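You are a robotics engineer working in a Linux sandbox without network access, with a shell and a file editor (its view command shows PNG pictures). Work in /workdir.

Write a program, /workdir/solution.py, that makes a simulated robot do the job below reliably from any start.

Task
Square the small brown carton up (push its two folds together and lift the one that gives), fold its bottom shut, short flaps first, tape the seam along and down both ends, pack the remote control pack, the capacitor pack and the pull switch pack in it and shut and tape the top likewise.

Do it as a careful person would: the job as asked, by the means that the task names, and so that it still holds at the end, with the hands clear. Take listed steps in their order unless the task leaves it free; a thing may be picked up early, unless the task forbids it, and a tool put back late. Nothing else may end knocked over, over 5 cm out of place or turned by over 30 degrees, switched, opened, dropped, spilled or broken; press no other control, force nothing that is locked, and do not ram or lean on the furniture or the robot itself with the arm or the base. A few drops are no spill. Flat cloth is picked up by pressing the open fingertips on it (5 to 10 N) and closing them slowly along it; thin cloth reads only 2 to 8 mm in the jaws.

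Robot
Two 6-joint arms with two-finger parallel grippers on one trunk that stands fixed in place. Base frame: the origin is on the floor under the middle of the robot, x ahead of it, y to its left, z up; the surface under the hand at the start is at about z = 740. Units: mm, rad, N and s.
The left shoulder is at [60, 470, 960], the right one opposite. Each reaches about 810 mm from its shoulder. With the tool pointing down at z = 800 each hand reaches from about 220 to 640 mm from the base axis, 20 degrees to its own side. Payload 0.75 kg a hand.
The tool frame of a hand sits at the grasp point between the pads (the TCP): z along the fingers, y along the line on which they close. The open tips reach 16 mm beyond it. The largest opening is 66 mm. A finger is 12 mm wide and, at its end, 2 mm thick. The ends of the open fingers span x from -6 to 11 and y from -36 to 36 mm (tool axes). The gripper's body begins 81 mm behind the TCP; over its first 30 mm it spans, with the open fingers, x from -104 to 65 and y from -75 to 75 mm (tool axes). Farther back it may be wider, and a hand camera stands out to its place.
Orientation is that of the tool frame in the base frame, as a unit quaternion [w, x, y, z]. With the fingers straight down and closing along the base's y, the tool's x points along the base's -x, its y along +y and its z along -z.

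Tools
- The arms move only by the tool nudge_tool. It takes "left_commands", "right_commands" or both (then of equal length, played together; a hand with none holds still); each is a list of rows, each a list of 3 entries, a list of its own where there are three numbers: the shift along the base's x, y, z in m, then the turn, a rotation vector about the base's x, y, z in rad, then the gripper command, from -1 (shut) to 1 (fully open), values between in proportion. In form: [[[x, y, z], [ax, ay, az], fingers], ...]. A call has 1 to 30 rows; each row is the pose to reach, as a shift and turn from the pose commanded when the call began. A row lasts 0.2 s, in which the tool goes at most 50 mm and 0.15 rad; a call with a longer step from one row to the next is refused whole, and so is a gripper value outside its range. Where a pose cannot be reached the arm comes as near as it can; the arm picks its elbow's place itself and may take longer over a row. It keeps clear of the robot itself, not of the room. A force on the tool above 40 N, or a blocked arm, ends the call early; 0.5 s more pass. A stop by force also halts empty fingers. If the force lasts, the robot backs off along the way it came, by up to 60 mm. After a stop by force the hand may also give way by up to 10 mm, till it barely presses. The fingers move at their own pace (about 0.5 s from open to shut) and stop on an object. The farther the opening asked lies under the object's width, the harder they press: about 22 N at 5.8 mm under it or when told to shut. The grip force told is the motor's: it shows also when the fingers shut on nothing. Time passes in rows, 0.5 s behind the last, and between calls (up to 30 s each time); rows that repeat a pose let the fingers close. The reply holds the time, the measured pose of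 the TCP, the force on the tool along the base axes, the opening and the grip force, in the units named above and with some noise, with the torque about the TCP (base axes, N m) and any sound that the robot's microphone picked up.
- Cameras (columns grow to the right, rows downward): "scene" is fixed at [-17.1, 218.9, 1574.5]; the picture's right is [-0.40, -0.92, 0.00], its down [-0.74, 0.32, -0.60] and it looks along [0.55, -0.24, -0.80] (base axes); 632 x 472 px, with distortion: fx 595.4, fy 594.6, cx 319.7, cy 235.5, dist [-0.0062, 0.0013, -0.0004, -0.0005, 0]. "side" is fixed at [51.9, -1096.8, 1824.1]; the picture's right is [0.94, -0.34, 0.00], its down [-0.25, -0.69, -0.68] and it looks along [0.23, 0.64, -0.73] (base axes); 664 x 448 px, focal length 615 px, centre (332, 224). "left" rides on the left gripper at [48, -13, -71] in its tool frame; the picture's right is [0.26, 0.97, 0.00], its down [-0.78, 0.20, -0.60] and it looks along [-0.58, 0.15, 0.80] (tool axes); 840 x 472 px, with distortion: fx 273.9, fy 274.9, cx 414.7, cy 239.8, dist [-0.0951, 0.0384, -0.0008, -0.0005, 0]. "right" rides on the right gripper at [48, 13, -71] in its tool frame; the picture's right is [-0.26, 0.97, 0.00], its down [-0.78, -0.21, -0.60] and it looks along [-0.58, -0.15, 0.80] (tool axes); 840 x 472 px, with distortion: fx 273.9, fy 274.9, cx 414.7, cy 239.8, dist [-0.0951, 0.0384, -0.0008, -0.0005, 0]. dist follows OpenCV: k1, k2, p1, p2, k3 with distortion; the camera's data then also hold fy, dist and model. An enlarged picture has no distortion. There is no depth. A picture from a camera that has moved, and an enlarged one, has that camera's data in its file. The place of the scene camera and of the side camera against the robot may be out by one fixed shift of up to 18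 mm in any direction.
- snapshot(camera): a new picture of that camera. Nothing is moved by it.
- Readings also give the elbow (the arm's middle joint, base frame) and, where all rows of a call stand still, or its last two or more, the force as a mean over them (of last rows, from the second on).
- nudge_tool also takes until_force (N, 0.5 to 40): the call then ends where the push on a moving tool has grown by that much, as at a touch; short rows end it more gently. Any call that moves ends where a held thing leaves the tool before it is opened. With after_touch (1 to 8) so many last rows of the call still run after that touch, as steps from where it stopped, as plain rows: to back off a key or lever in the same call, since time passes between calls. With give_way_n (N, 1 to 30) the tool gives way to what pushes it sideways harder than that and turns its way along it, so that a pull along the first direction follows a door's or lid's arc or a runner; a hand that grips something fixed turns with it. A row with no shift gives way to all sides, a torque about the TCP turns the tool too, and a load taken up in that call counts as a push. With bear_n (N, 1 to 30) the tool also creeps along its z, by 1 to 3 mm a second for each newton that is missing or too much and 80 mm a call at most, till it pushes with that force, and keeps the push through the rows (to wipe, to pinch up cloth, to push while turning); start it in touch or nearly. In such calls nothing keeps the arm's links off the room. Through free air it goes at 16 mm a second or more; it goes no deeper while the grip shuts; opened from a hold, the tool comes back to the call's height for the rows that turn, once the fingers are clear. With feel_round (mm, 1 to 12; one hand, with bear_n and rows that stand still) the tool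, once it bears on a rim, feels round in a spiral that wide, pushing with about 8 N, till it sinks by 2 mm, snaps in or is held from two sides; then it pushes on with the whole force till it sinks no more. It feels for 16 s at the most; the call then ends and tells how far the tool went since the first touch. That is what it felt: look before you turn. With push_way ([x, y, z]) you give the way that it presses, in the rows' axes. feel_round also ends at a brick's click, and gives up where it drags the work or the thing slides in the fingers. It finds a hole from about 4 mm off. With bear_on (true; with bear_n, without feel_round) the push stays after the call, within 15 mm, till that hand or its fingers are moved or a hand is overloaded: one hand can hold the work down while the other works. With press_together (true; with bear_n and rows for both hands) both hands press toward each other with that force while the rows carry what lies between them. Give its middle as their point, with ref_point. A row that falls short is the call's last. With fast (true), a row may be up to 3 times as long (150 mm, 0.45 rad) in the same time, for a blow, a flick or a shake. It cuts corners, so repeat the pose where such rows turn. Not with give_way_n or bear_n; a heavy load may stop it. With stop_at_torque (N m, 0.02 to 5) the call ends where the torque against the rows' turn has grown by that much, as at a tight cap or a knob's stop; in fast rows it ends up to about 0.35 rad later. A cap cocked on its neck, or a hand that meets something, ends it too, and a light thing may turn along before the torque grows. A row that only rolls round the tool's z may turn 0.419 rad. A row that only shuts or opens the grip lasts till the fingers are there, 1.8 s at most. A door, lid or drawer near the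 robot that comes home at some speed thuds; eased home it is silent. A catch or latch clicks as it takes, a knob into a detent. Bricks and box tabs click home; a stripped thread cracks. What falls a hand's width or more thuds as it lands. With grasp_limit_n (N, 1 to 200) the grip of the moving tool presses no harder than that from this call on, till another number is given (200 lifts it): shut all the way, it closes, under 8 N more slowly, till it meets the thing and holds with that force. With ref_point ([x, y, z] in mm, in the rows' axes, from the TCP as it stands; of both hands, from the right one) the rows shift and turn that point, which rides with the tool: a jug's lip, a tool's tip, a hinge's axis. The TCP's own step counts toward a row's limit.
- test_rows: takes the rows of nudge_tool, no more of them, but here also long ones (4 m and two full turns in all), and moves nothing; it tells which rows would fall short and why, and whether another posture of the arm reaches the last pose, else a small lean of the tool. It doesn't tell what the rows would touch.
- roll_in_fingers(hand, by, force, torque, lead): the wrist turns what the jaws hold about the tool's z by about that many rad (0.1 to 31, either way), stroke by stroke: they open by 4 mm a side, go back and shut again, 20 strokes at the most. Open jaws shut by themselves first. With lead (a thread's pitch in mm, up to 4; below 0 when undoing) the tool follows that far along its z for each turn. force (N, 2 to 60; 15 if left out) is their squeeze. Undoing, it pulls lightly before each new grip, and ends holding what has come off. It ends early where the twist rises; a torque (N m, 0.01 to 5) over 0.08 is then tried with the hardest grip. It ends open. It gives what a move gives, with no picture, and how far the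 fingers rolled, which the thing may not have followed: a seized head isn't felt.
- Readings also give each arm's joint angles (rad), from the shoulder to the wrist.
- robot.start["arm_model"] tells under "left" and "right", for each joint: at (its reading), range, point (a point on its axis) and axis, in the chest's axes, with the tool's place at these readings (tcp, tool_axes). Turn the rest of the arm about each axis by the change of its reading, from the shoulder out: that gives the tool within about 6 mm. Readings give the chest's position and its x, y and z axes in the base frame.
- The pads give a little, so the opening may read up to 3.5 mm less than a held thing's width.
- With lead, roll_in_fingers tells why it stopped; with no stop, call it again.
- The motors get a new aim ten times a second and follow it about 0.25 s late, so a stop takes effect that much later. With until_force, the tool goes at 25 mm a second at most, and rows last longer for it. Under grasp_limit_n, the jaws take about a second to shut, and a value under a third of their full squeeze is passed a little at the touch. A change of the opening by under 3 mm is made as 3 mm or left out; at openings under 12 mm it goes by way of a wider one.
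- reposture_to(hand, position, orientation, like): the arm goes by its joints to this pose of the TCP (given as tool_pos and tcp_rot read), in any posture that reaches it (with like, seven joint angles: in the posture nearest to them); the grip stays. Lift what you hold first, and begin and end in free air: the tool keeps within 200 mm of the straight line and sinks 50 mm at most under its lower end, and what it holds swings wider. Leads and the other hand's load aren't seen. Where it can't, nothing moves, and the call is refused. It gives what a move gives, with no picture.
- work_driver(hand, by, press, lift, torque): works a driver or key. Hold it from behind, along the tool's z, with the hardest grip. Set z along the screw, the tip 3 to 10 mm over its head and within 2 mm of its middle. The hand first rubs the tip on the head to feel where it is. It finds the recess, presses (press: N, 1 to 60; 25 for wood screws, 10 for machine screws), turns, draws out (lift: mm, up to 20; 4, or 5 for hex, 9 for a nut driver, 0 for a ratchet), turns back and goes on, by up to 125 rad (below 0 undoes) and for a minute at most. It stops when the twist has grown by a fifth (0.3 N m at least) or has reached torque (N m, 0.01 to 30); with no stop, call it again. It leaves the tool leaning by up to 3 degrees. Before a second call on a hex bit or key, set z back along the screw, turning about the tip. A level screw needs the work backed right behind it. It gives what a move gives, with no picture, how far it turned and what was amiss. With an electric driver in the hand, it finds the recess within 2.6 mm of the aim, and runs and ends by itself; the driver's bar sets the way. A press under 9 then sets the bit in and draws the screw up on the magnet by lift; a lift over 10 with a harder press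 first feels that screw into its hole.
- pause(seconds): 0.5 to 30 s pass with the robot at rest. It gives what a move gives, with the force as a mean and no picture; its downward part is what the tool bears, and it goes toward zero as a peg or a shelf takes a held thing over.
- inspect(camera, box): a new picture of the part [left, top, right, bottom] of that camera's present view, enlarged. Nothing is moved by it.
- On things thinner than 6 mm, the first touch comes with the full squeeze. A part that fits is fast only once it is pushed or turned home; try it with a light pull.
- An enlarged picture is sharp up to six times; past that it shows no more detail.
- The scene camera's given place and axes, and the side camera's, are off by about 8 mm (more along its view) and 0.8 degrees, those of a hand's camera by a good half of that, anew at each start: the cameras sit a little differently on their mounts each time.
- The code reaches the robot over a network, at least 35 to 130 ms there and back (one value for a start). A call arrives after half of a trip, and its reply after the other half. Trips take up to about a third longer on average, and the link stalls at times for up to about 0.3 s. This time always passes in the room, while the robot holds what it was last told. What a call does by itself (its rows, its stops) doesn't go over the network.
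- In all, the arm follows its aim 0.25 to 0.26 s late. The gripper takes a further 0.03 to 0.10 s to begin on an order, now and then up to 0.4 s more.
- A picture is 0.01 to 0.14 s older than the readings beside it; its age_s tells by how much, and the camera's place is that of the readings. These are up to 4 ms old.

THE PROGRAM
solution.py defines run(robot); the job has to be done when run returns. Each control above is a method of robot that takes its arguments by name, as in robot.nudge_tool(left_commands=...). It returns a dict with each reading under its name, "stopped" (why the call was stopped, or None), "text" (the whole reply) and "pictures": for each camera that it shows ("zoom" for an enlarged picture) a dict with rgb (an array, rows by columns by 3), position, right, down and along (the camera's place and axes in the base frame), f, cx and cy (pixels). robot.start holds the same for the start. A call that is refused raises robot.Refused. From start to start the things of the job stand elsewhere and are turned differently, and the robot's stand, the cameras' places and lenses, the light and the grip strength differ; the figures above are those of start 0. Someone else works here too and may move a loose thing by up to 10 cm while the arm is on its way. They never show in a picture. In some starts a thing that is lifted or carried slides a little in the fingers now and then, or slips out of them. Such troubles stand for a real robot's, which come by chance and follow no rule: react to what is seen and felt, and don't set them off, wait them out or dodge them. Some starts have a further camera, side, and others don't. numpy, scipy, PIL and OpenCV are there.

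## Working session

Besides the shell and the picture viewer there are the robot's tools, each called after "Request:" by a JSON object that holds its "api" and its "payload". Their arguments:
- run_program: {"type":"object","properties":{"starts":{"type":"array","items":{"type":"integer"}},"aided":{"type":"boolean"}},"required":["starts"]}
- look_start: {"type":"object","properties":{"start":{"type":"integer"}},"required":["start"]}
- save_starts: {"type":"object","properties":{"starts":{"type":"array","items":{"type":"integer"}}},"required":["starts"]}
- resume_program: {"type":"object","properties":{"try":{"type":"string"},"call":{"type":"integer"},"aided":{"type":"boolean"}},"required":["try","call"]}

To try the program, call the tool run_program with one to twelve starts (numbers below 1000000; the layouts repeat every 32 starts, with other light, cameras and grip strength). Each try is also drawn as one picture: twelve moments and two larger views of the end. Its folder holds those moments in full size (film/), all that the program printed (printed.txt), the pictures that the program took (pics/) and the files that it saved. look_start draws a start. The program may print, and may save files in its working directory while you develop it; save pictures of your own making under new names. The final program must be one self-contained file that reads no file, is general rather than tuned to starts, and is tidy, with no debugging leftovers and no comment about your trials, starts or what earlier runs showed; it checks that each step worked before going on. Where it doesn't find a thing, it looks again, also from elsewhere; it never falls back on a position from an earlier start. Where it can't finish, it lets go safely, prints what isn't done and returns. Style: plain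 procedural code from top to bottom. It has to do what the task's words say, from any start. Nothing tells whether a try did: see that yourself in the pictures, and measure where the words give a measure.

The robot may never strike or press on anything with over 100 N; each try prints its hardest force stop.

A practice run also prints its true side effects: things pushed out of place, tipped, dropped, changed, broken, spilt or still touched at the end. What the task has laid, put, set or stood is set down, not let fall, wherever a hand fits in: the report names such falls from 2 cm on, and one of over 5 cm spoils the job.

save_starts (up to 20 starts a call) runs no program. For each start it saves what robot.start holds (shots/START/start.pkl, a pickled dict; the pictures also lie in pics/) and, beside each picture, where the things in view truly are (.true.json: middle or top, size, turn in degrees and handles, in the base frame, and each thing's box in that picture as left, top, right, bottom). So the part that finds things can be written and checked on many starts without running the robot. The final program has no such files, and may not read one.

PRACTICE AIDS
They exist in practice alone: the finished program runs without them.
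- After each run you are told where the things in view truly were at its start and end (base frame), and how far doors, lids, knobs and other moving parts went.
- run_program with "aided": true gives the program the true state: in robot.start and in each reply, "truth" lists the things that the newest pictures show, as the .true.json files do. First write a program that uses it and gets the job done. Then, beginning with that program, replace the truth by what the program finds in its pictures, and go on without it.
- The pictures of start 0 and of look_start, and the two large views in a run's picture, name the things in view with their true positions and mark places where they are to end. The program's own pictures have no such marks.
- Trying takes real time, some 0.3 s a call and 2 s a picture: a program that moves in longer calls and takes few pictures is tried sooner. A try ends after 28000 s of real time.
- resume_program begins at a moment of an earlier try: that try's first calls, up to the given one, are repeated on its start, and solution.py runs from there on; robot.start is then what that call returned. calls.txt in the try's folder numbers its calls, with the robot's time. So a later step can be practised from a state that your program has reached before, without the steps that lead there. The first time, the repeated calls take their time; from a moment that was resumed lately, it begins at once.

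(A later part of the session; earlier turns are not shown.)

```bash
cd /workdir; cat src/p1_base.py; cat src/p5_job.py
```

```text
"""Erects a small carton, tapes its bottom, packs three packs in it and tapes its top.

Units are mm, N and degrees (joint angles in rad), in the robot's base frame.
"""
import cv2
import numpy as np
from scipy.optimize import least_squares, minimize
from scipy.spatial.transform import Rotation

# ---------------------------------------------------------------- geometry


def V(*a):
    return np.array(a, float)


O, X, Y, Z = V(0, 0, 0), V(1, 0, 0), V(0, 1, 0), V(0, 0, 1)
TABLE = 740.0
STAND_FRONT = 174.0    # the x to which the robot's stand reaches out, a hand's width above the table
norm = np.linalg.norm


def unit(v):
    return np.asarray(v, float) / norm(v)


def sind(d):
    return np.sin(np.radians(d))


def cosd(d):
    return np.cos(np.radians(d))


def wrap(d, period=360):
    return (d + period / 2) % period - period / 2


def rotvec(v):
    return cv2.Rodrigues(np.asarray(v, float))[0]


def logrot(R):
    return Rotation.from_matrix(R).as_rotvec()


def turn(axis, d):
    return rotvec(unit(axis) * np.radians(d))


def ry(d):
    c, s = cosd(d), sind(d)
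    return np.array([[c, 0, s], [0, 1, 0], [-s, 0, c]])


def rz(d):
    c, s = cosd(d), sind(d)
    return np.array([[c, -s, 0], [s, c, 0], [0, 0, 1]])


def heading(d):
    return V(cosd(d), sind(d), 0)


def frame(z, y):
    """Tool axes with the fingers along z, closing as nearly along y as they can."""
    z = unit(z)
    y = unit(y - z * (y @ z))
    return np.column_stack([np.cross(y, z), y, z])


def lean(d, by, roll=0):
    """Tool axes that point down, leaning `by` toward the level direction d, jaws across d."""
    return frame(unit(d) * sind(by) - Z * cosd(by), np.cross(Z, d)) @ rz(roll)


def grid(*axes):
    return np.stack(np.meshgrid(*axes, indexing='ij'), -1).reshape(-1, len(axes)).astype(float)


# ---------------------------------------------------------------- arm model

HANDS = ('left', 'right')
SIDE = {'left': 1, 'right': -1}
SHOULDER = {'left': V(60, 470, 960), 'right': V(60, -470, 960)}
MIRROR = {'left': V(-1, 1, 1, -1, 1, -1), 'right': V(1, 1, 1, 1, 1, 1)}
UPPER_ARM, ELBOW_BEND, FOREARM, HAND = 305.9, 0.196, 300.0, 199.7
JOINT_MIN = V(-3.054, -1.815, 0.035, -3.054, -1.832, -3.054)
JOINT_MAX = V(3.054, 1.221, 3.106, 3.054, 2.199, 3.054)
STIFFNESS = V(80, 280, 270, 70, 140, 10) * 1000          # N mm / rad
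FRICTION = V(.0024, .0117, .0096, .0038, .0043, .0034)   # rad by which a joint trails
REACH = 598                                              # shoulder to wrist
TIP = V(0, 0, 16)


def forward(h, a):
    """TCP, tool axes, Jacobian and the joints' places for six joint angles."""
    a = np.degrees(a)
    R1 = rz(a[0])
    shoulder = SHOULDER[h]
    elbow = shoulder + R1 @ ry(a[1] + np.degrees(ELBOW_BEND))[:, 2] * UPPER_ARM
    R3 = R1 @ ry(a[1] + a[2])
    wrist = elbow + R3[:, 2] * FOREARM
    R4 = R3 @ rz(a[3])
    R = R4 @ ry(a[4]) @ rz(a[5])
    p = wrist + R[:, 2] * HAND
    axes = np.array([Z, R1[:, 1], R1[:, 1], R3[:, 2], R4[:, 1], R[:, 2]])
    joints = np.array([shoulder, shoulder, elbow, wrist, wrist, wrist])
    return p, R, np.vstack([np.cross(axes, p - joints).T, axes.T]), joints


def tool(h, a):
    return forward(h, a)[:2]


def wrist_reach(h, p, R):
    return norm(p - R[:, 2] * HAND - SHOULDER[h])


def drawn_in(h, p, R):
    """The pose, brought toward the shoulder on the level as far as it takes to be within easy reach."""
    d = p - R[:, 2] * HAND - SHOULDER[h]
    return p - unit(d * (1, 1, 0)) * max(0, norm(d[:2]) - np.sqrt((REACH - 18) ** 2 - d[2] ** 2)), R


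def inverse(h, p, R, flipped):
    """Joint angles for a pose, with the wrist bent one way or, flipped, the other."""
    d = p - R[:, 2] * HAND - SHOULDER[h]
    elbow = np.arccos(np.clip((d @ d - UPPER_ARM ** 2 - FOREARM ** 2) / (2 * UPPER_ARM * FOREARM), -1, 1))
    rise = np.arctan2(np.hypot(d[0], d[1]), d[2])
    rise -= np.arctan2(FOREARM * np.sin(elbow), UPPER_ARM + FOREARM * np.cos(elbow))
    a1, a2, a3 = np.arctan2(d[1], d[0]), rise - ELBOW_BEND, elbow + ELBOW_BEND
    M = (rz(np.degrees(a1)) @ ry(np.degrees(a2 + a3))).T @ R
    s = -1 if flipped else 1
    return V(a1, a2, a3, np.arctan2(s * M[1, 2], s * M[0, 2]), s * np.arccos(np.clip(M[2, 2], -1, 1)),
             np.arctan2(s * M[2, 1], -s * M[2, 0]))


def inverse_near(h, p, R, near):
    """The joint angles for a pose that follow on from `near` without a jump."""
    both = [inverse(h, p, R, flipped) for flipped in (False, True)]
    for a in both:
        a[[3, 5]] = near[[3, 5]] + wrap(a[[3, 5]] - near[[3, 5]], 2 * np.pi)
    return min(both, key=lambda a: np.abs(a - near).sum())


def reachable(h, p, R, a):
    return wrist_reach(h, p, R) < REACH and np.all(a > JOINT_MIN) and np.all(a < JOINT_MAX)


def within_reach(h, p, R):
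    return reachable(h, p, R, inverse(h, p, R, False))


def sag(h, a):
    """How far the arm's own weight turns each joint from its command."""
    p, _, J, joints = forward(h, a)

    def moment(d):
        return np.cross(d, -Z * 1e-6) @ J[3:]
    return (moment(joints[2] - joints[0]) * V(0, 23, 0, 0, 0, 0)
            + moment(joints[3] - joints).diagonal() * V(0, 30.4, 28, 0, 0, 0)
            + moment(p - joints[3]) * V(0, 13.6, 12.5, 38, 18.3, 0))


# ---------------------------------------------------------------- motion
# A waypoint is (TCP, tool axes, grip, push); None, or a short tuple, keeps what there is.
# The push is a force on the world, made by commanding the soft joints that much too far.

STATE = {}
ARM = {h: {} for h in HANDS}


def call(name, **arguments):
    """One robot call; keeps its readings and what was heard."""
    reply = getattr(STATE['robot'], name)(**arguments)
    if 'left_tool_pos' in reply:
        take_readings(reply)
    STATE['heard'] += ' '.join(line for line in reply['text'].split('\n') if line.startswith('heard'))
    return reply


def take_readings(reply):
    for h, arm in ARM.items():
        w, x, y, z = reply[h + '_tcp_rot']
        told = V(*reply[h + '_joint angles'])[[0, 1, 3, 4, 5, 6]] * MIRROR[h]
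        finer = inverse_near(h, V(*reply[h + '_tool_pos']), Rotation.from_quat([x, y, z, w]).as_matrix(), told)
        arm['read'] = finer if np.abs(finer - told).max() < .004 else told
        arm['p'], arm['R'] = tool(h, arm['read'] + arm['offset'])
        arm['opening'], arm['force'] = reply[h + '_opening'], V(*reply[h + '_force'])


def begin(robot):
    STATE.clear()
    STATE.update(robot=robot, heard='')
    for arm in ARM.values():
        arm.clear()
        arm.update(offset=np.zeros(6), grip=1.0, push_at=O, load=0.0, load_at=O)
    take_readings(robot.start)
    for h in HANDS:
        hold_still(h)


def set_aim(h, a, **more):
    ARM[h].update(aim=a, **more)
    ARM[h]['aim_p'], ARM[h]['aim_R'] = tool(h, a)


def reposture(h, a, trail):
    arm = ARM[h]
    command = a - arm['offset'] - sag(h, a) + trail + lead(h, a, O)
    p, R = tool(h, command)
    x, y, z, w = Rotation.from_matrix(R).as_quat()
    reply = call('reposture_to', hand=h, position=p.tolist(), orientation=[float(v) for v in (w, x, y, z)],
                 like=np.insert(command * MIRROR[h], 2, 0).tolist())
    set_aim(h, a, command=(p, R), trail=trail, trim=np.zeros(6), push=O)
    return reply


def hold_still(h):
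    """Makes the place where the arm is its aim, with no push."""
    reposture(h, ARM[h]['read'] + ARM[h]['offset'], np.zeros(6))


def lead(h, a, push):
    """The joint offsets that give this push and bear the load in the hand."""
    arm = ARM[h]
    _, R, J, _ = forward(h, a)
    pairs = (push, arm['push_at']), (Z * arm['load'], arm['load_at'])
    return sum(J.T @ np.r_[f, np.cross(R @ r, f)] for f, r in pairs) / STIFFNESS


def command_rows(h, rows):
    """nudge_tool rows for rows of (joint angles, grip, push), and the arm's state behind them."""
    arm = ARM[h]
    p0, R0 = last_p, last_R = arm['command']
    before, trail = arm['aim'] + lead(h, arm['aim'], arm['push']), arm['trail']
    out = []
    for a, grip, push in rows:
        led = a + lead(h, a, push)
        trail, before = np.clip(trail + 4 * (led - before), -FRICTION, FRICTION), led
        p, R = tool(h, led - arm['offset'] - sag(h, a) + trail + arm['trim'])
        step, spin = p - last_p, logrot(R @ last_R.T)
        last_p = last_p + step * min(1, 49.5 / (norm(step) + 1e-9))
        last_R = rotvec(spin * min(1, .148 / (norm(spin) + 1e-9))) @ last_R
        out.append([((last_p - p0) / 1000).tolist(), logrot(last_R @ R0.T).tolist(), float(grip)])
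    return out, dict(a=a, command=(last_p, last_R), trail=trail, grip=grip, push=push)


def play(rows, **options):
    for i in range(0, len(next(iter(rows.values()))), 30):
        made = {h: command_rows(h, rows[h][i:i + 30]) for h in rows}
        reply = call('nudge_tool', **{h + '_commands': made[h][0] for h in rows}, **options)
        for h in rows:
            set_aim(h, **made[h][1])
        if reply['stopped']:
            for h in HANDS:
                hold_still(h)
            raise RuntimeError('an arm was stopped: ' + str(reply['stopped']))


def plan_rows(ways, step, spin, by_joints):
    """Rows of (joint angles, grip, push) that take the hands through their waypoints together."""
    now = {h: (ARM[h]['aim_p'], ARM[h]['aim_R'], ARM[h]['grip'], ARM[h]['push']) for h in ways}
    angles = {h: ARM[h]['aim'] for h in ways}
    rows = {h: [] for h in ways}
    for goals in zip(*ways.values()):
        goal = {h: tuple(old if new is None else new for old, new in zip(now[h], tuple(g) + (None,) * 3))
                for h, g in zip(ways, goals)}
        tracks, count = {}, 1
        for h in ways:
            (p0, R0), (p1, R1) = now[h][:2], goal[h][:2]
            track = [angles[h]]
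            end = inverse(h, p1, R1, angles[h][4] < 0)
            for u in np.linspace(0, 1, 13)[1:]:
                if by_joints:
                    a = angles[h] + (end - angles[h]) * u
                    p, R = (p1, R1) if u == 1 else tool(h, a)
                else:
                    p, R = p0 + (p1 - p0) * u, rotvec(logrot(R1 @ R0.T) * u) @ R0
                    a = inverse_near(h, p, R, track[-1])
                if not reachable(h, p, R, a):
                    raise RuntimeError('the %s arm cannot reach %s' % (h, np.round(p)))
                pa, Ra = tool(h, track[-1])
                need = max(norm(p - pa) / step, norm(logrot(R @ Ra.T)) / spin, np.abs(a - track[-1]).max() / .16)
                count = max(count, int(np.ceil(12 * need - 1e-3)))
                track.append(a)
            tracks[h] = np.array(track)
        for h in ways:
            for u in np.arange(1, count + 1) / count:
                angles[h] = V(*[np.interp(u * 12, range(13), column) for column in tracks[h].T])
                rows[h].append((angles[h], goal[h][2], now[h][3] + (goal[h][3] - now[h][3]) * u))
        now = goal
    return rows


def move(left=None, right=None, step=30, spin=.11, dwell=0, by_joints=False, **options):
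    """Takes one hand or both through lists of waypoints, at `step` mm a row at the most."""
    ways = {h: way for h, way in zip(HANDS, (left, right)) if way}
    rows = plan_rows(ways, step, spin, by_joints)
    play({h: r + r[-1:] * dwell for h, r in rows.items()}, **options)


def go(h, *waypoints, **options):
    move(**{h: list(waypoints)}, **options)


def both(*pairs, **options):
    move([pair[0] for pair in pairs], [pair[1] for pair in pairs], **options)


def shift(h, d, **options):
    go(h, (ARM[h]['aim_p'] + d, None, None, O), **options)


def set_grip(h, grip, dwell=1, **options):
    go(h, (None, None, grip), dwell=dwell, **options)


def swing(h, p, R, grip=None, flipped=False):
    """Goes to a pose in free air by the joints, whatever posture the arm is in."""
    arm = ARM[h]
    a = inverse(h, p, R, flipped)
    if not reachable(h, p, R, a):
        raise RuntimeError('the %s arm cannot reach %s' % (h, np.round(p)))
    if grip is not None and grip != arm['grip']:
        set_grip(h, grip, 0)
    reply = reposture(h, a, np.clip(4 * (a - arm['aim']), -FRICTION, FRICTION))
    if reply['stopped'] or np.abs(arm['read'] + arm['offset'] - a).max() > .1:
        hold_still(h)
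        raise RuntimeError('the %s arm did not get to %s' % (h, np.round(p)))


def settle(*hands):
    """Corrects what the arms, in free air, are short of their aims."""
    hands = [h for h in hands if norm(ARM[h]['p'] - ARM[h]['aim_p']) > 1.5]
    for h in hands:
        arm = ARM[h]
        error = arm['aim'] - arm['offset'] - arm['read']
        taken_up = np.sign(error) * FRICTION * np.where(error * arm['trail'] > 0, 1, .7)
        arm['trail'] = np.where(np.abs(error) > .002, taken_up, arm['trail'])
        arm['trim'] = arm['trim'] + error * .7
    if hands:
        play({h: [(ARM[h]['aim'], ARM[h]['grip'], ARM[h]['push'])] for h in hands})


def wait(seconds):
    call('pause', seconds=seconds)



# ---------------------------------------------------------------- the job

def free_hands():
    """Lets go of the carton, puts back what the hands carry and takes them up and away."""
    def rise(h, to):
        p, R = ARM[h]['aim_p'], ARM[h]['aim_R']
        away = V(0, SIDE[h] * 40, np.clip(to - p[2], 0, 220))
        go(h, drawn_in(h, p - R[:, 2] * 25, R), drawn_in(h, p + away, R), step=15)
    for h in HANDS:
        hold_still(h)
    if 'gun' in STATE and ARM['left']['opening'] < 8:
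        STATE['things'][GUN], STATE['gun_astray'] = V(*ARM['left']['p'][:2], 0, 0, 0), True
        ARM['left'].update(push_at=O, load=0)
        del STATE['gun']
    if 'pack' in STATE:
        h, p, R, width = STATE['pack']
        if ARM[h]['opening'] > width - 10:
            rise(h, 980)
            go(h, drawn_in(h, V(*p[:2], 965), R), (p + Z * 60,), (p,), step=12)
        let_go_of_pack()
    for h in HANDS:
        if h == 'right' or 'gun' not in STATE:
            if ARM[h]['opening'] > 1 or ARM[h]['p'][2] > TABLE + 100:
                set_grip(h, min(1, (ARM[h]['opening'] + 20) / 33 - 1))
        rise(h, 1060)
    if 'gun' in STATE:
        put_gun_back()


def back_off():
    """Frees the hands after a trouble, even if more troubles come on the way."""
    for attempt in range(3):
        try:
            return free_hands()
        except STATE['troubles'] as trouble:
            print('While freeing the hands: %s' % trouble)
            expect()
    raise RuntimeError('could not free the hands')


def work_till(done, act, what, tries=4):
    """Acts on the carton, looking at it after each attempt, till `done` holds for it."""
    for attempt in range(tries):
        carton = see_carton()
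        if done(carton):
            return
        try:
            act(carton, attempt)
        except STATE['troubles'] as trouble:
            print('While trying to %s: %s' % (what, trouble))
            expect()
            back_off()
    if not done(see_carton()):
        raise RuntimeError('could not ' + what)


def bring_to(place, means, within=15, turned=6):
    work_till(lambda carton: is_at(carton, place, within, turned), lambda carton, attempt: means(carton, place),
              'move the carton')


def square_up():
    place = V(*roomiest(opening_points()), 90)
    bring_to(place + V(0, OPENING_SHIFT, 0), slide_flat, 12, 5)
    work_till(lambda carton: abs(carton['square'] - 90) < 7, open_carton, 'square the carton up', 6)


def stand_on_end():
    def tip_up(carton, attempt):
        x, y, yaw, square = carton['fit'][:4]
        clear_of_stand = STAND_FRONT + np.hypot(127, 78) + 110 * abs(cosd(yaw)) + 12
        quarter_turn(carton, 0, 90, 0, 0, 20, carton_at(max(x, clear_of_stand), y, yaw, square, standing=True))
    work_till(lambda carton: carton['kind'][0], tip_up, 'stand the carton on end')


def tidy_gun():
    work_till(lambda carton: gun_is_home(), fetch_gun, 'put the tape gun back', 9)


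def shut_and_tape():
    def tape(carton, attempt):
        tidy_gun()
        carton = see_carton()
        if not is_at(carton, place, 14, 5):
            shove(carton, place)
            carton = see_carton()
        fold_long_flaps(carton)
        shut = see_carton(['left'])
        expect(altered(shut, slice(4, 8), 90), altered(shut, LONG_FLAPS, 50))
        take_gun()
        run_tape(shut, carton, (0, -4, 4)[attempt % 3])
        put_gun_back()
    place = taping_place(see_carton())
    bring_to(place, drag, 10, 3.5)
    work_till(lambda carton: carton['fit'][SHORT_FLAPS].min() > 77, fold_short_flaps, 'fold the short flaps')
    work_till(is_taped, tape, 'tape the seam', 6)
    tidy_gun()


def turn_over():
    def tip_over(carton, attempt):
        x, y, yaw, square = carton['fit'][:4]
        if carton['kind'][0]:
            quarter_turn(carton, 90, 0, 90, 0, 20, carton_at(x, y, yaw, square, (90,) * 4))
        else:
            quarter_turn(carton, 0, -90, 90, 30, 25, carton_at(x, y, yaw, 180 - square, standing=True, other_end=90))
    bring_to(V(*roomiest(turning_points()), 90), shove, 15, 7)
    work_till(lambda carton: carton['kind'] == (True, 90), tip_over, 'turn the carton over', 6)


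def pack_all():
    def spread(carton, attempt):
        place = V(362, np.clip(carton['fit'][1], -40, 40), 90)
        if is_at(carton, place, 12):
            spread_long_flaps(carton)
        else:
            drag(carton, place)

    def pack_it(carton, attempt):
        if attempt > 1:
            find_thing(name, STATE['things'][name], 130)
        place = packing_place(name, carton)
        if STATE['things'][name][3] == ON_END:
            lay_down(name, carton)
        elif is_at(carton, place):
            pack(name, carton)
        else:
            drag(carton, place)
    work_till(lambda carton: carton['fit'][LONG_FLAPS].max() < -62, spread, 'spread the long flaps', 6)
    for name in PACKS:
        work_till(lambda carton: is_packed(name, carton), pack_it, 'pack the ' + name, 9)


JOB = [('square the carton up', square_up), ('stand it on end', stand_on_end),
       ('shut and tape its bottom', shut_and_tape), ('turn it over', turn_over),
       ('pack the three packs', pack_all), ('shut and tape its top', shut_and_tape)]


def run(robot):
    begin(robot)
    STATE['troubles'] = RuntimeError, ValueError, robot.Refused
    for h in HANDS:
        view_of(h, robot.start['pictures'][h])
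    left_to_do = list(JOB)
    try:
        if not any(survey() for _ in range(3)):
            raise RuntimeError('the flat carton is not to be seen')
        while left_to_do:
            left_to_do[0][1]()
            del left_to_do[0]
    except Exception as trouble:
        print('Stopped: %s. Not done: %s.' % (trouble, ', '.join(what for what, _ in left_to_do)))
    for attempt in range(2):
        try:
            if left_to_do or attempt:
                back_off()
            for h in HANDS:
                park(h)
            return
        except STATE['troubles'] as trouble:
            print('While taking the hands away: %s' % trouble)
```

```bash
cd /workdir; cat runs/114_start162/log.txt | cut -c1-220; ls runs/114_start162; cat tools/op.sh; cat src/x10.py
```

```text
survey [390 -45 89] gauge [0.3 1.2 1.2] edge 192.0 [-4 0 0 0] [2 3 -1 0] [7 2 0 0] [4 -1 -3 0]
01 slide_flat call 43 t 70 [355 -25 90]
    carton [358 -26 91 2 0 2 -1 0] m0.93
02 open_carton call 58 t 96 0
   STOP 68 stopped in row 7 (right hand): the force on the tool passed its limit at 49 N (the readings are from
While trying to square the carton up: an arm was stopped: stopped in row 7 (right hand): the force on the tool passed its limit at 49 N (the readings are from after the stop); the commanded pose is now the measured one
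03 back_off call 70 t 115
    carton [357 -26 91 2 0 1 -3 -6] m0.93
04 open_carton call 80 t 131 1
   STOP 95 stopped in row 21 (left hand): the force on the tool passed its limit at 40 N (the readings are from
While trying to square the carton up: an arm was stopped: stopped in row 21 (left hand): the force on the tool passed its limit at 40 N (the readings are from after the stop); the commanded pose is now the measured one
05 back_off call 97 t 168
    101 heard: thud
    carton [364 -12 97 82 1 0 -6 4] m0.91
06 open_carton call 109 t 186 2
   STOP 116 stopped in row 9 (left hand): the force on the tool passed its limit at 40 N (the readings are from 
While trying to square the carton up: an arm was stopped: stopped in row 9 (left hand): the force on the tool passed its limit at 40 N (the readings are from after the stop); the commanded pose is now the measured one
07 back_off call 118 t 202
    carton [365 -12 97 82 0 1 -4 2] m0.87
08 open_carton call 129 t 220 3
   STOP 136 stopped in row 8 (left hand): the force on the tool passed its limit at 40 N (the readings are from 
While trying to square the carton up: an arm was stopped: stopped in row 8 (left hand): the force on the tool passed its limit at 40 N (the readings are from after the stop); the commanded pose is now the measured one
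09 back_off call 138 t 236
    carton [364 -12 97 83 1 1 -5 3] m0.90
10 open_carton call 149 t 253 4
   STOP 156 stopped in row 8 (left hand): the force on the tool passed its limit at 40 N (the readings are from 
While trying to square the carton up: an arm was stopped: stopped in row 8 (left hand): the force on the tool passed its limit at 40 N (the readings are from after the stop); the commanded pose is now the measured one
11 back_off call 158 t 270
    carton [364 -12 97 82 1 0 -2 4] m0.93
12 open_carton call 169 t 288 5
   STOP 182 stopped in row 19 (left hand): the force on the tool passed its limit at 40 N (the readings are from
While trying to square the carton up: an arm was stopped: stopped in row 19 (left hand): the force on the tool passed its limit at 40 N (the readings are from after the stop); the commanded pose is now the measured one
13 back_off call 184 t 330
    carton [368 -24 97 94 0 -5 -2 2] m0.87
END call 197 t 353 real 302
01.pkl
02.pkl
03.pkl
04.pkl
05.pkl
06.pkl
07.pkl
08.pkl
09.pkl
10.pkl
11.pkl
12.pkl
13.pkl
calls.txt
film
film.png
log.txt
open.txt
pics
pics.pkl
printed.txt
solution.py
trace.txt
#!/bin/bash
# op.sh RUN : compact opening traces
cd /workdir; for d in runs/$1_start*; do echo == $d; grep -E "^  o\+(15|20|21|25|31) " $d/open.txt | cut -c3- | sed -E 's/ y-?[0-9.]+//g' | sed -n '2,7p;9,14p' | tr '\n' '|'; echo; grep -E "While" $d/log.txt | cut -c1-110; done
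_call2 = call
def call(name, **k):
    import sys
    r = _call2(name, **k); f = sys._getframe(1); line = None
    while f and line is None:
        if f.f_code.co_name == 'open_carton': line = f.f_lineno - f.f_code.co_firstlineno
        f = f.f_back
    if line and name == 'nudge_tool':
        t = true_carton() if DEV['T'] else None
        s = '  o+%d' % line
        for h in HANDS:
            a = ARM[h]; q = a['p'] + a['R'] @ HEEL; c = a['p'] + a['R'] @ FRONT_CORNER
            s += ' %s y%.1f heel%.1f F%s' % (h[0], c[1], q[2] - TABLE, f0(a['force'][1:]))
        if t: s += ' sq%.0f y%.0f' % (t['square'], t['fit'][1])
        builtins.print(s.replace(', ', ' ') + (' STOP' if r['stopped'] else ''), file=OPEN, flush=True)
    return r
OPEN = open('open.txt', 'w')
def main(robot):
    del JOB[1:]
    _run(robot)
```

```bash
cd /workdir; cat runs/114_start162/open.txt | head -60; head -c 3000 runs/114_start162/trace.txt | head -5; grep -nE "^ *(6[5-8]|9[2-5]|11[4-6]) " runs/114_start162/trace.txt | cut -c1-250
```

```text
  o+9 l y256.4 heel306.9 F[-1 0] r y-262.2 heel294.9 F[2 0] sq2 y-26
  o+9 l y168.8 heel68.9 F[1 1] r y-261.7 heel295.5 F[1 0] sq2 y-26
  o+10 l y167.7 heel10.0 F[2 3] r y-221.8 heel10.0 F[1 2] sq2 y-26
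  o+11 l y167.6 heel9.7 F[3 2] r y-220.4 heel9.7 F[-4 1] sq2 y-26
  o+15 l y167.1 heel5.2 F[2 3] r y-218.2 heel6.9 F[0 2] sq2 y-26
  o+15 l y165.7 heel2.7 F[8 12] r y-218.6 heel0.4 F[-5 13] sq2 y-26
  o+16 l y165.5 heel2.0 F[-2 12] r y-218.5 heel0.5 F[-5 11] sq2 y-26
  o+20 l y165.7 heel2.1 F[0 1] r y-216.1 heel0.8 F[-5 8] sq2 y-26 STOP
  o+9 l y239.9 heel318.7 F[0 0] r y-267.5 heel292.3 F[1 0] sq2 y-26
  o+9 l y168.3 heel68.6 F[3 2] r y-267.6 heel292.1 F[0 -1] sq2 y-26
  o+10 l y168.3 heel8.7 F[3 3] r y-221.1 heel9.9 F[1 3] sq2 y-26
  o+11 l y165.2 heel10.1 F[2 1] r y-221.2 heel9.8 F[0 3] sq2 y-26
  o+15 l y163.8 heel7.2 F[3 3] r y-221.4 heel5.3 F[1 4] sq2 y-26
  o+15 l y163.4 heel2.3 F[10 17] r y-221.9 heel0.2 F[-3 13] sq2 y-26
  o+16 l y163.5 heel2.3 F[-2 13] r y-221.7 heel0.4 F[-4 12] sq2 y-26
  o+20 l y163.6 heel2.2 F[-2 14] r y-214.5 heel0.5 F[-17 13] sq2 y-26
  o+21 l y165.2 heel2.0 F[22 -2] r y-205.3 heel1.3 F[-21 -3] sq2 y-19
  o+25 l y166.5 heel2.5 F[8 -4] r y-186.5 heel69.8 F[-15 1] sq31 y-9
  o+25 l y113.6 heel4.5 F[13 2] r y-196.4 heel120.5 F[-8 4] sq57 y-39
  o+25 l y27.9 heel7.7 F[7 2] r y-202.3 heel142.4 F[1 6] sq91 y-84
  o+28 l y-42.9 heel169.2 F[0 0] r y-206.1 heel131.3 F[-3 -2] sq124 y-123 STOP
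  o+9 l y240.1 heel318.5 F[-1 0] r y-268.1 heel292.6 F[0 0] sq82 y-13
  o+9 l y120.8 heel73.1 F[2 2] r y-267.9 heel294.1 F[0 0] sq82 y-13
  o+10 l y115.1 heel20.8 F[3 12] r y-145.0 heel148.6 F[1 3] sq82 y-13
  o+11 l y113.5 heel22.6 F[1 21] r y-145.0 heel148.3 F[0 3] sq82 y-13
  o+16 l y110.6 heel24.5 F[0 6] r y-145.1 heel137.2 F[-1 -1] sq82 y-13 STOP
  o+9 l y241.4 heel317.9 F[0 -2] r y-264.5 heel294.0 F[0 0] sq82 y-13
  o+9 l y119.5 heel73.5 F[3 2] r y-264.7 heel293.7 F[-1 -1] sq82 y-13
  o+10 l y113.8 heel22.0 F[6 17] r y-144.3 heel149.3 F[1 2] sq82 y-13
  o+11 l y112.7 heel23.2 F[2 27] r y-144.2 heel147.5 F[-4 -2] sq82 y-13
  o+16 l y110.6 heel24.8 F[0 5] r y-145.2 heel137.9 F[-2 0] sq82 y-13 STOP
  o+9 l y241.6 heel317.7 F[-1 -1] r y-264.4 heel294.0 F[0 1] sq82 y-13
  o+9 l y119.0 heel73.9 F[2 3] r y-264.7 heel293.5 F[-1 0] sq82 y-13
  o+10 l y112.2 heel22.1 F[6 16] r y-144.2 heel148.5 F[0 2] sq82 y-13
  o+11 l y112.5 heel22.5 F[-3 22] r y-144.2 heel148.1 F[1 2] sq82 y-13
  o+16 l y109.9 heel24.3 F[1 5] r y-144.1 heel139.4 F[-1 -1] sq82 y-13 STOP
  o+9 l y241.9 heel318.4 F[-1 0] r y-264.8 heel293.6 F[1 0] sq82 y-13
  o+9 l y119.9 heel73.4 F[1 2] r y-264.9 heel294.0 F[1 0] sq82 y-13
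  o+10 l y116.7 heel17.8 F[3 6] r y-145.1 heel148.5 F[0 1] sq82 y-13
  o+11 l y115.9 heel16.5 F[2 6] r y-145.0 heel147.7 F[1 2] sq82 y-13
  o+16 l y114.9 heel5.2 F[2 6] r y-144.9 heel135.9 F[0 2] sq82 y-13
  o+20 l y115.5 heel4.4 F[2 5] r y-118.3 heel135.9 F[-6 0] sq91 y0
  o+21 l y110.2 heel5.8 F[2 -3] r y-115.8 heel132.1 F[2 4] sq92 y1
  o+25 l y101.4 heel6.5 F[4 7] r y-121.1 heel132.3 F[5 -2] sq94 y-6
  o+28 l y27.4 heel171.1 F[6 -2] r y-128.7 heel130.0 F[-1 -2] sq125 y-50
  o+30 l y71.3 heel30.0 F[2 4] r y-130.9 heel136.7 F[-1 0] sq106 y-26 STOP
44 75 slide_flat+7 l[333 322 1040] F[0 1 1] w0 c[390 -45 89 2 0 0 0 0] z746
45 77 slide_flat+7 l[393 77 847] F[-4 5 1] w0 c[390 -45 89 2 0 0 0 0] z746
46 79 slide_flat+7 r[334 -321 1034] F[4 0 0] w0 c[390 -45 89 2 0 0 0 0] z746
47 81 slide_flat+7 r[387 -167 846] F[-4 -4 2] w0 c[390 -45 89 2 0 0 0 0] z746
48 82 slide_flat+8 l[393 78 779] F[1 0 1] w0 r[386 -166 779] F[1 2 1] w0 c[390 -45 89 2 0 0 0 0] z746
16:65 107 open_carton+15 l[355 175 763] F[-2 2 3] w0 r[364 -223 764] F[0 0 2] w0 c[360 -26 91 2 0 0 0 0] z746
17:66 109 open_carton+15 l[357 174 761] F[-8 8 12] w0 r[364 -223 758] F[-6 -5 13] w0 c[360 -26 91 2 0 0 0 0] z746
18:67 111 open_carton+16 l[356 174 760] F[5 -2 12] w0 r[364 -223 758] F[-6 -5 11] w0 c[360 -26 91 2 0 0 0 0] z746
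19:68 113 open_carton+20 r[364 -221 758] F[-4 -5 8] w0 c[360 -26 91 2 0 0 0 0] z746
37:92 155 open_carton+25 l[356 175 761] F[3 8 -4] w0 r[364 -190 827] F[0 -15 1] w0 c[359 -9 92 31 0 0 0 0] z782
38:93 158 open_carton+25 l[361 123 762] F[-3 13 2] w0 r[364 -199 877] F[-1 -8 4] w0 c[361 -39 91 57 0 0 0 0] z808
39:94 161 open_carton+25 l[357 42 764] F[-3 7 2] w0 r[357 -205 899] F[4 1 6] w0 c[355 -84 90 91 0 0 0 0] z824
40:95 166 open_carton+28 l[355 -29 925] F[1 0 0] w0 r[357 -214 889] F[-3 -3 -2] w0 c[352 -123 91 124 0 0 0 0] z903
53:114 197 open_carton+10 l[347 128 777] F[-5 3 12] w0 r[381 -148 905] F[1 1 3] w0 c[368 -13 98 82 0 0 1 0] z818
54:115 198 open_carton+11 l[349 127 779] F[-3 1 21] w0 c[368 -13 98 82 0 0 1 0] z818
55:116 200 open_carton+16 l[354 124 781] F[0 0 6] w0 r[381 -148 894] F[-1 -1 -1] w0 c[368 -13 98 82 0 0 1 0] z818
```

View /workdir/runs/114_start162/film.png

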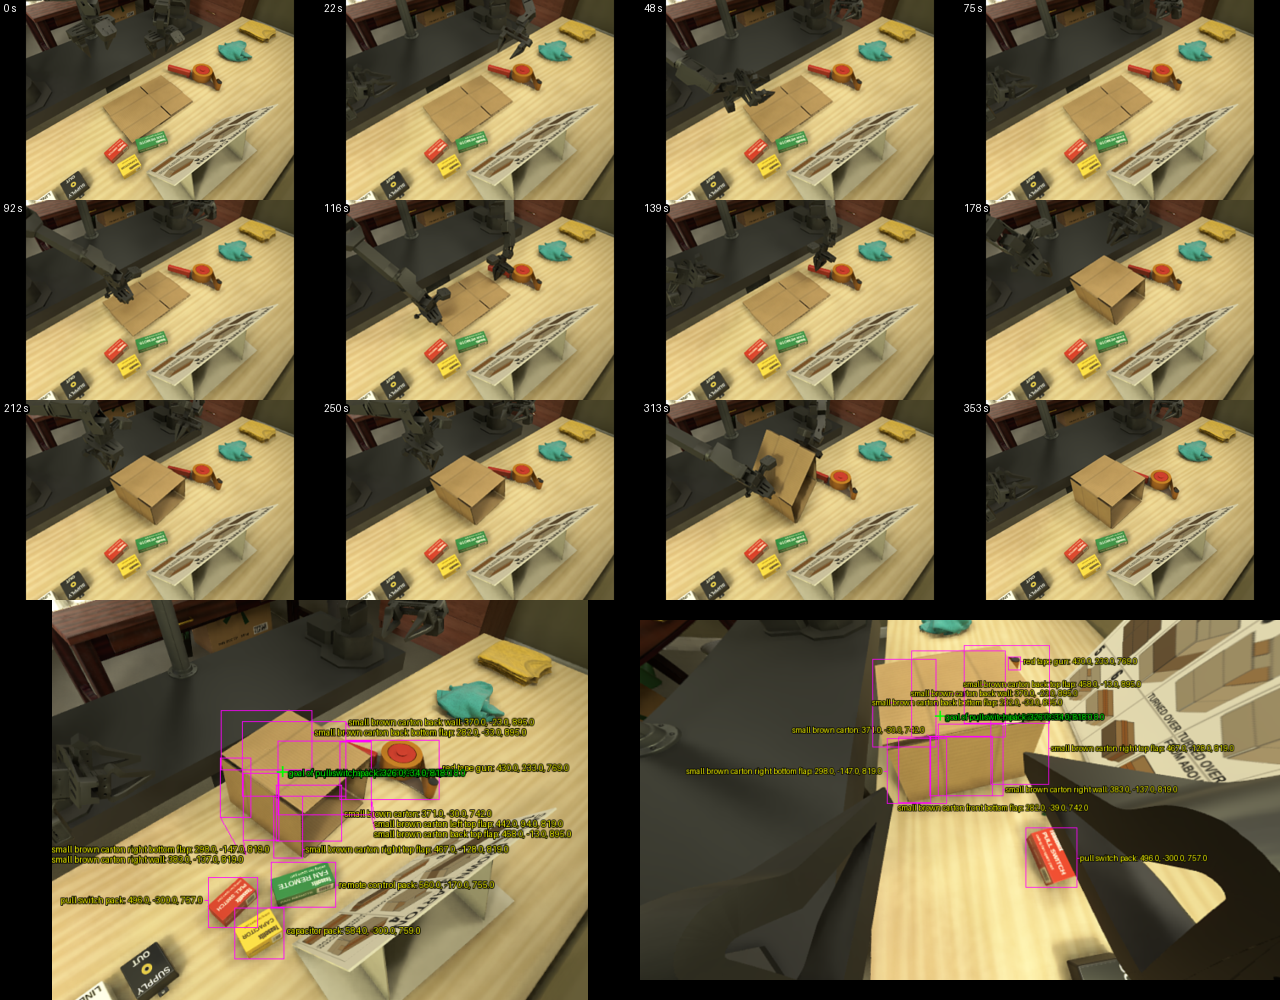

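```bash
cd /workdir; for d in runs/11[1-4]_start*; do echo "== $d: $(grep -E 'o\+(2[5-9]|3[0-2]) ' $d/open.txt | tail -5 | sed -E 's/^ +//' | tr '\n' '|')"; done 2>/dev/null | cut -c1-420; for d in runs/110_start168 runs/104_start140; do cat $d/printed.txt | cut -c1-200; done
```

```text
== runs/111_start136: o+25 l y198.6 heel3.1 F[13 2] r y-113.0 heel122.5 F[-8 4] sq56 y43|o+25 l y119.2 heel4.0 F[10 3] r y-120.7 heel149.7 F[-1 12] sq86 y-0|o+28 l y38.8 heel176.2 F[10 -3] r y-121.6 heel145.8 F[-10 17] sq125 y-41|o+30 l y97.5 heel3.2 F[7 2] r y-117.9 heel150.2 F[-3 13] sq96 y-8|o+31 l y148.8 heel123.5 F[-1 -3] r y-196.9 heel256.8 F[0 -3] sq78 y-29|
== runs/111_start145: o+25 l y190.9 heel2.1 F[12 1] r y-115.9 heel124.5 F[-7 4] sq60 y39|o+25 l y106.4 heel5.0 F[5 2] r y-123.7 heel142.6 F[2 4] sq93 y-6|o+28 l y29.4 heel174.9 F[5 -2] r y-128.1 heel131.7 F[-1 -3] sq125 y-49|o+30 l y83.5 heel4.2 F[3 3] r y-128.5 heel141.6 F[-4 -1] sq100 y-20|o+31 l y144.8 heel122.3 F[-2 -4] r y-199.4 heel261.6 F[0 -2] sq92 y-25|
== runs/111_start148: o+25 l y219.8 heel4.2 F[10 2] r y-87.5 heel122.0 F[-7 3] sq59 y68|o+25 l y137.3 heel5.3 F[6 2] r y-94.5 heel142.0 F[3 4] sq90 y24|o+28 l y56.9 heel174.6 F[5 -2] r y-98.6 heel129.8 F[0 -4] sq125 y-21|o+30 l y114.7 heel6.1 F[3 2] r y-100.7 heel139.2 F[-5 0] sq97 y10|o+31 l y172.3 heel124.4 F[-2 -4] r y-169.6 heel258.6 F[0 -3] sq92 y6|
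== runs/111_start152: o+25 l y205.7 heel4.0 F[12 1] r y-102.4 heel121.9 F[-8 5] sq58 y54|o+25 l y120.2 heel7.8 F[4 2] r y-108.0 heel142.6 F[4 2] sq92 y10|o+28 l y41.7 heel177.9 F[4 -3] r y-114.0 heel129.8 F[0 -3] sq125 y-35|o+30 l y96.8 heel7.2 F[3 3] r y-114.7 heel138.6 F[-5 -1] sq99 y-5|o+31 l y157.7 heel123.0 F[0 -4] r y-184.2 heel257.9 F[1 -4] sq92 y-9|
== runs/111_start162: o+25 l y108.5 heel4.8 F[13 2] r y-199.9 heel121.5 F[-7 3] sq58 y-44|o+25 l y24.6 heel7.3 F[8 2] r y-206.7 heel142.2 F[1 4] sq91 y-87|o+28 l y-55.5 heel177.8 F[10 1] r y-210.7 heel131.5 F[-2 -2] sq125 y-132|o+30 l y1.5 heel5.2 F[4 2] r y-212.8 heel138.1 F[-4 -1] sq97 y-102|o+31 l y61.0 heel123.8 F[-4 -4] r y-282.8 heel259.1 F[0 -3] sq92 y-106|
== runs/111_start165: o+25 l y136.0 heel3.7 F[15 2] r y-173.9 heel124.3 F[-9 5] sq56 y-19|o+25 l y56.6 heel5.8 F[12 4] r y-179.6 heel152.0 F[0 14] sq87 y-61|o+28 l y-27.2 heel173.7 F[7 -3] r y-184.0 heel145.1 F[-9 14] sq125 y-105|o+30 l y33.9 heel3.9 F[8 4] r y-178.1 heel152.2 F[-2 14] sq97 y-71|o+31 l y84.5 heel124.2 F[-3 -3] r y-256.5 heel259.1 F[0 -3] sq80 y-92|
== runs/112_start136: o+25 l y197.5 heel2.4 F[13 2] r y-112.9 heel122.5 F[-9 6] sq56 y43|o+25 l y118.9 heel3.3 F[10 2] r y-120.8 heel149.8 F[-1 14] sq86 y0|o+28 l y36.1 heel170.6 F[6 -7] r y-122.4 heel144.9 F[-8 14] sq125 y-42|o+30 l y95.1 heel4.2 F[8 2] r y-118.2 heel150.3 F[-2 13] sq97 y-9|o+31 l y148.0 heel122.1 F[-2 -3] r y-197.0 heel256.0 F[2 -3] sq83 y-24|
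== runs/112_start140: o+25 l y188.2 heel2.4 F[12 1] r y-120.8 heel123.4 F[-8 4] sq59 y34|o+25 l y105.0 heel3.8 F[6 2] r y-126.2 heel143.5 F[3 5] sq91 y-9|o+28 l y24.5 heel175.6 F[4 -3] r y-130.8 heel131.1 F[-1 -3] sq125 y-53|o+30 l y80.4 heel3.7 F[2 2] r y-132.9 heel139.5 F[-4 -1] sq98 y-24|o+31 l y140.7 heel122.3 F[-3 -3] r y-202.6 heel259.3 F[1 -4] sq92 y-30|
== runs/112_start148: o+25 l y205.9 heel3.2 F[11 2] r y-100.2 heel122.6 F[-8 3] sq59 y54|o+25 l y122.7 heel4.0 F[6 2] r y-107.2 heel142.2 F[2 4] sq91 y11|o+28 l y44.1 heel175.9 F[5 -3] r y-112.0 heel130.0 F[-1 -3] sq125 y-34|o+30 l y98.8 heel4.5 F[3 3] r y-113.0 heel139.0 F[-5 -1] sq98 y-4|o+31 l y161.0 heel123.0 F[-2 -4] r y-182.3 heel258.5 F[1 -4] sq92 y-8|
== runs/112_start165: o+25 l y133.7 heel3.3 F[13 2] r y-174.6 heel123.3 F[-10 6] sq59 y-19|o+25 l y51.1 heel5.4 F[7 2] r y-181.2 heel142.7 F[2 5] sq91 y-62|o+28 l y-28.2 heel174.7 F[5 -2] r y-184.2 heel132.1 F[0 -3] sq125 y-106|o+30 l y27.2 heel5.2 F[3 3] r y-186.2 heel138.1 F[-5 0] sq98 y-76|o+31 l y86.9 heel123.5 F[-3 -4] r y-255.8 heel258.7 F[1 -4] sq92 y-80|
== runs/112_start168: o+25 l y201.4 heel3.1 F[12 2] r y-108.3 heel122.2 F[-9 5] sq58 y48|o+25 l y116.3 heel4.8 F[7 3] r y-115.3 heel142.4 F[2 4] sq91 y4|o+28 l y37.4 heel175.4 F[5 -4] r y-119.9 heel130.6 F[-1 -2] sq125 y-40|o+30 l y92.6 heel4.6 F[2 2] r y-120.6 heel137.5 F[-5 0] sq98 y-10|o+31 l y153.8 heel123.4 F[-1 -3] r y-189.9 heel258.3 F[1 -3] sq92 y-16|
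== runs/113_start136: o+31 l y150.6 heel124.7 F[-2 -3] r y-197.0 heel254.1 F[1 -3] sq82 y-27|o+25 l y89.5 heel5.2 F[3 2] r y-136.4 heel133.7 F[5 -1] sq93 y-21|o+28 l y15.5 heel174.3 F[6 -3] r y-142.6 heel129.9 F[-2 -3] sq125 y-62|o+30 l y70.5 heel2.6 F[3 4] r y-142.8 heel137.7 F[-4 -1] sq98 y-32|o+31 l y130.9 heel117.8 F[0 -4] r y-214.5 heel258.1 F[0 -4] sq93 y-37|
== runs/113_start152: o+25 l y209.6 heel3.1 F[13 2] r y-101.6 heel119.8 F[-10 5] sq57 y56|o+25 l y125.2 heel5.1 F[6 2] r y-105.5 heel142.5 F[2 8] sq91 y14|o+28 l y46.2 heel173.1 F[7 -5] r y-110.0 heel129.0 F[0 -2] sq125 y-31|o+30 l y101.0 heel3.2 F[3 3] r y-111.4 heel136.5 F[-5 0] sq97 y-1|o+31 l y160.6 heel121.7 F[-1 -3] r y-180.7 heel255.8 F[0 -3] sq92 y-5|
== runs/113_start162: o+31 l y61.6 heel123.2 F[-4 -4] r y-281.3 heel259.9 F[0 -3] sq82 y-107|o+25 l y7.2 heel7.0 F[4 4] r y-216.2 heel136.1 F[4 -1] sq89 y-99|o+28 l y-66.3 heel173.4 F[9 1] r y-222.6 heel132.9 F[-2 -1] sq123 y-135|o+30 l y-9.4 heel3.0 F[5 3] r y-224.1 heel137.4 F[-4 0] sq88 y-107|o+31 l y50.5 heel119.0 F[-4 -3] r y-294.5 heel258.4 F[0 -4] sq84 y-110|
== runs/113_start165: o+25 l y157.7 heel4.3 F[13 3] r y-145.7 heel122.7 F[-8 6] sq60 y8|o+25 l y77.7 heel6.1 F[7 3] r y-151.9 heel142.6 F[2 6] sq91 y-33|o+28 l y-1.9 heel176.7 F[8 -1] r y-156.9 heel130.8 F[-1 -4] sq125 y-79|o+30 l y54.1 heel5.2 F[3 3] r y-158.2 heel137.8 F[-4 0] sq98 y-48|o+31 l y112.4 heel125.3 F[-4 -4] r y-228.4 heel257.5 F[1 -2] sq92 y-52|
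== runs/114_start148: o+25 l y224.0 heel3.3 F[11 2] r y-85.1 heel120.6 F[-8 4] sq57 y71|o+25 l y141.2 heel5.7 F[6 2] r y-91.3 heel142.0 F[1 6] sq90 y29|o+28 l y60.6 heel175.0 F[4 -3] r y-95.2 heel129.6 F[1 -2] sq125 y-17|o+30 l y117.4 heel3.3 F[2 2] r y-96.4 heel136.3 F[-5 0] sq97 y14|o+31 l y177.6 heel122.4 F[0 -4] r y-166.4 heel254.9 F[1 -3] sq92 y10|
== runs/114_start152: o+25 l y174.1 heel5.5 F[11 1] r y-133.9 heel121.5 F[-8 4] sq58 y22|o+25 l y91.7 heel7.2 F[6 3] r y-141.1 heel142.0 F[4 6] sq90 y-20|o+28 l y11.7 heel174.7 F[5 -3] r y-144.3 heel131.2 F[0 -2] sq125 y-65|o+30 l y67.1 heel7.2 F[3 3] r y-147.3 heel137.9 F[-5 -1] sq97 y-36|o+31 l y127.8 heel125.1 F[-2 -3] r y-216.9 heel256.2 F[0 -3] sq92 y-39|
== runs/114_start162: o+25 l y27.9 heel7.7 F[7 2] r y-202.3 heel142.4 F[1 6] sq91 y-84|o+28 l y-42.9 heel169.2 F[0 0] r y-206.1 heel131.3 F[-3 -2] sq124 y-123 STOP|o+25 l y101.4 heel6.5 F[4 7] r y-121.1 heel132.3 F[5 -2] sq94 y-6|o+28 l y27.4 heel171.1 F[6 -2] r y-128.7 heel130.0 F[-1 -2] sq125 y-50|o+30 l y71.3 heel30.0 F[2 4] r y-130.9 heel136.7 F[-1 0] sq106 y-26 STOP|
== runs/114_start165: o+25 l y132.7 heel4.1 F[15 2] r y-176.6 heel121.5 F[-9 6] sq58 y-20|o+25 l y48.8 heel6.8 F[8 2] r y-184.7 heel142.2 F[2 5] sq91 y-65|o+28 l y-33.0 heel178.8 F[7 1] r y-188.4 heel132.2 F[0 -3] sq125 y-110|o+30 l y23.8 heel6.1 F[4 3] r y-190.4 heel137.5 F[-4 0] sq98 y-80|o+31 l y84.7 heel124.9 F[-3 -4] r y-261.5 heel257.1 F[2 -3] sq92 y-84|
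While trying to square the carton up: an arm was stopped: stopped in row 5 (left hand): the force on the tool passed its limit at 40 N (the readings are from after the stop); the commanded pose is now
While trying to square the carton up: an arm was stopped: stopped in row 21 (left hand): the force on the tool passed its limit at 40 N (the readings are from after the stop); the commanded pose is no
While trying to pack the remote control pack: an arm was stopped: stopped in row 5 (right hand): the held thing left the tool; the commanded pose is now the measured one
```

```bash
cd /workdir; grep -h "While trying to square" runs/*/printed.txt runs/*/log.txt 2>/dev/null | grep stopped | sed -E 's/.*stopped in (row [0-9]+ \([a-z]+ hand\)).*at ([0-9]+) N.*/\1 \2/' | sort | uniq -c; grep -l "square.*left hand" runs/*/printed.txt runs/*/log.txt; sed -n 1,200p runs/110_start168/calls.txt | grep -n -i stop | head
```

```text
      2 While trying to square the carton up: an arm was stopped: stopped in row 5 (right hand): the arm was blocked (hand on something outside); the commanded pose is now the measured one
      1 row 1 (right hand) 41
      1 row 1 (right hand) 42
      1 row 1 (right hand) 46
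      1 row 1 (right hand) 49
      2 row 1 (right hand) 52
      1 row 1 (right hand) 61
      1 row 19 (left hand) 40
      1 row 2 (right hand) 40
      2 row 21 (left hand) 40
      1 row 3 (right hand) 42
      1 row 3 (right hand) 44
      1 row 3 (right hand) 47
      1 row 3 (right hand) 51
      1 row 4 (right hand) 56
      1 row 5 (left hand) 40
      1 row 5 (right hand) 43
      1 row 5 (right hand) 52
      1 row 5 (right hand) 53
      2 row 5 (right hand) 54
      1 row 5 (right hand) 56
      1 row 7 (left hand) 40
      1 row 7 (right hand) 49
      2 row 8 (left hand) 40
      2 row 9 (left hand) 40
runs/104_start140/printed.txt
runs/110_start168/printed.txt
runs/092_start37/log.txt
runs/113_start165/log.txt
runs/114_start162/log.txt
```

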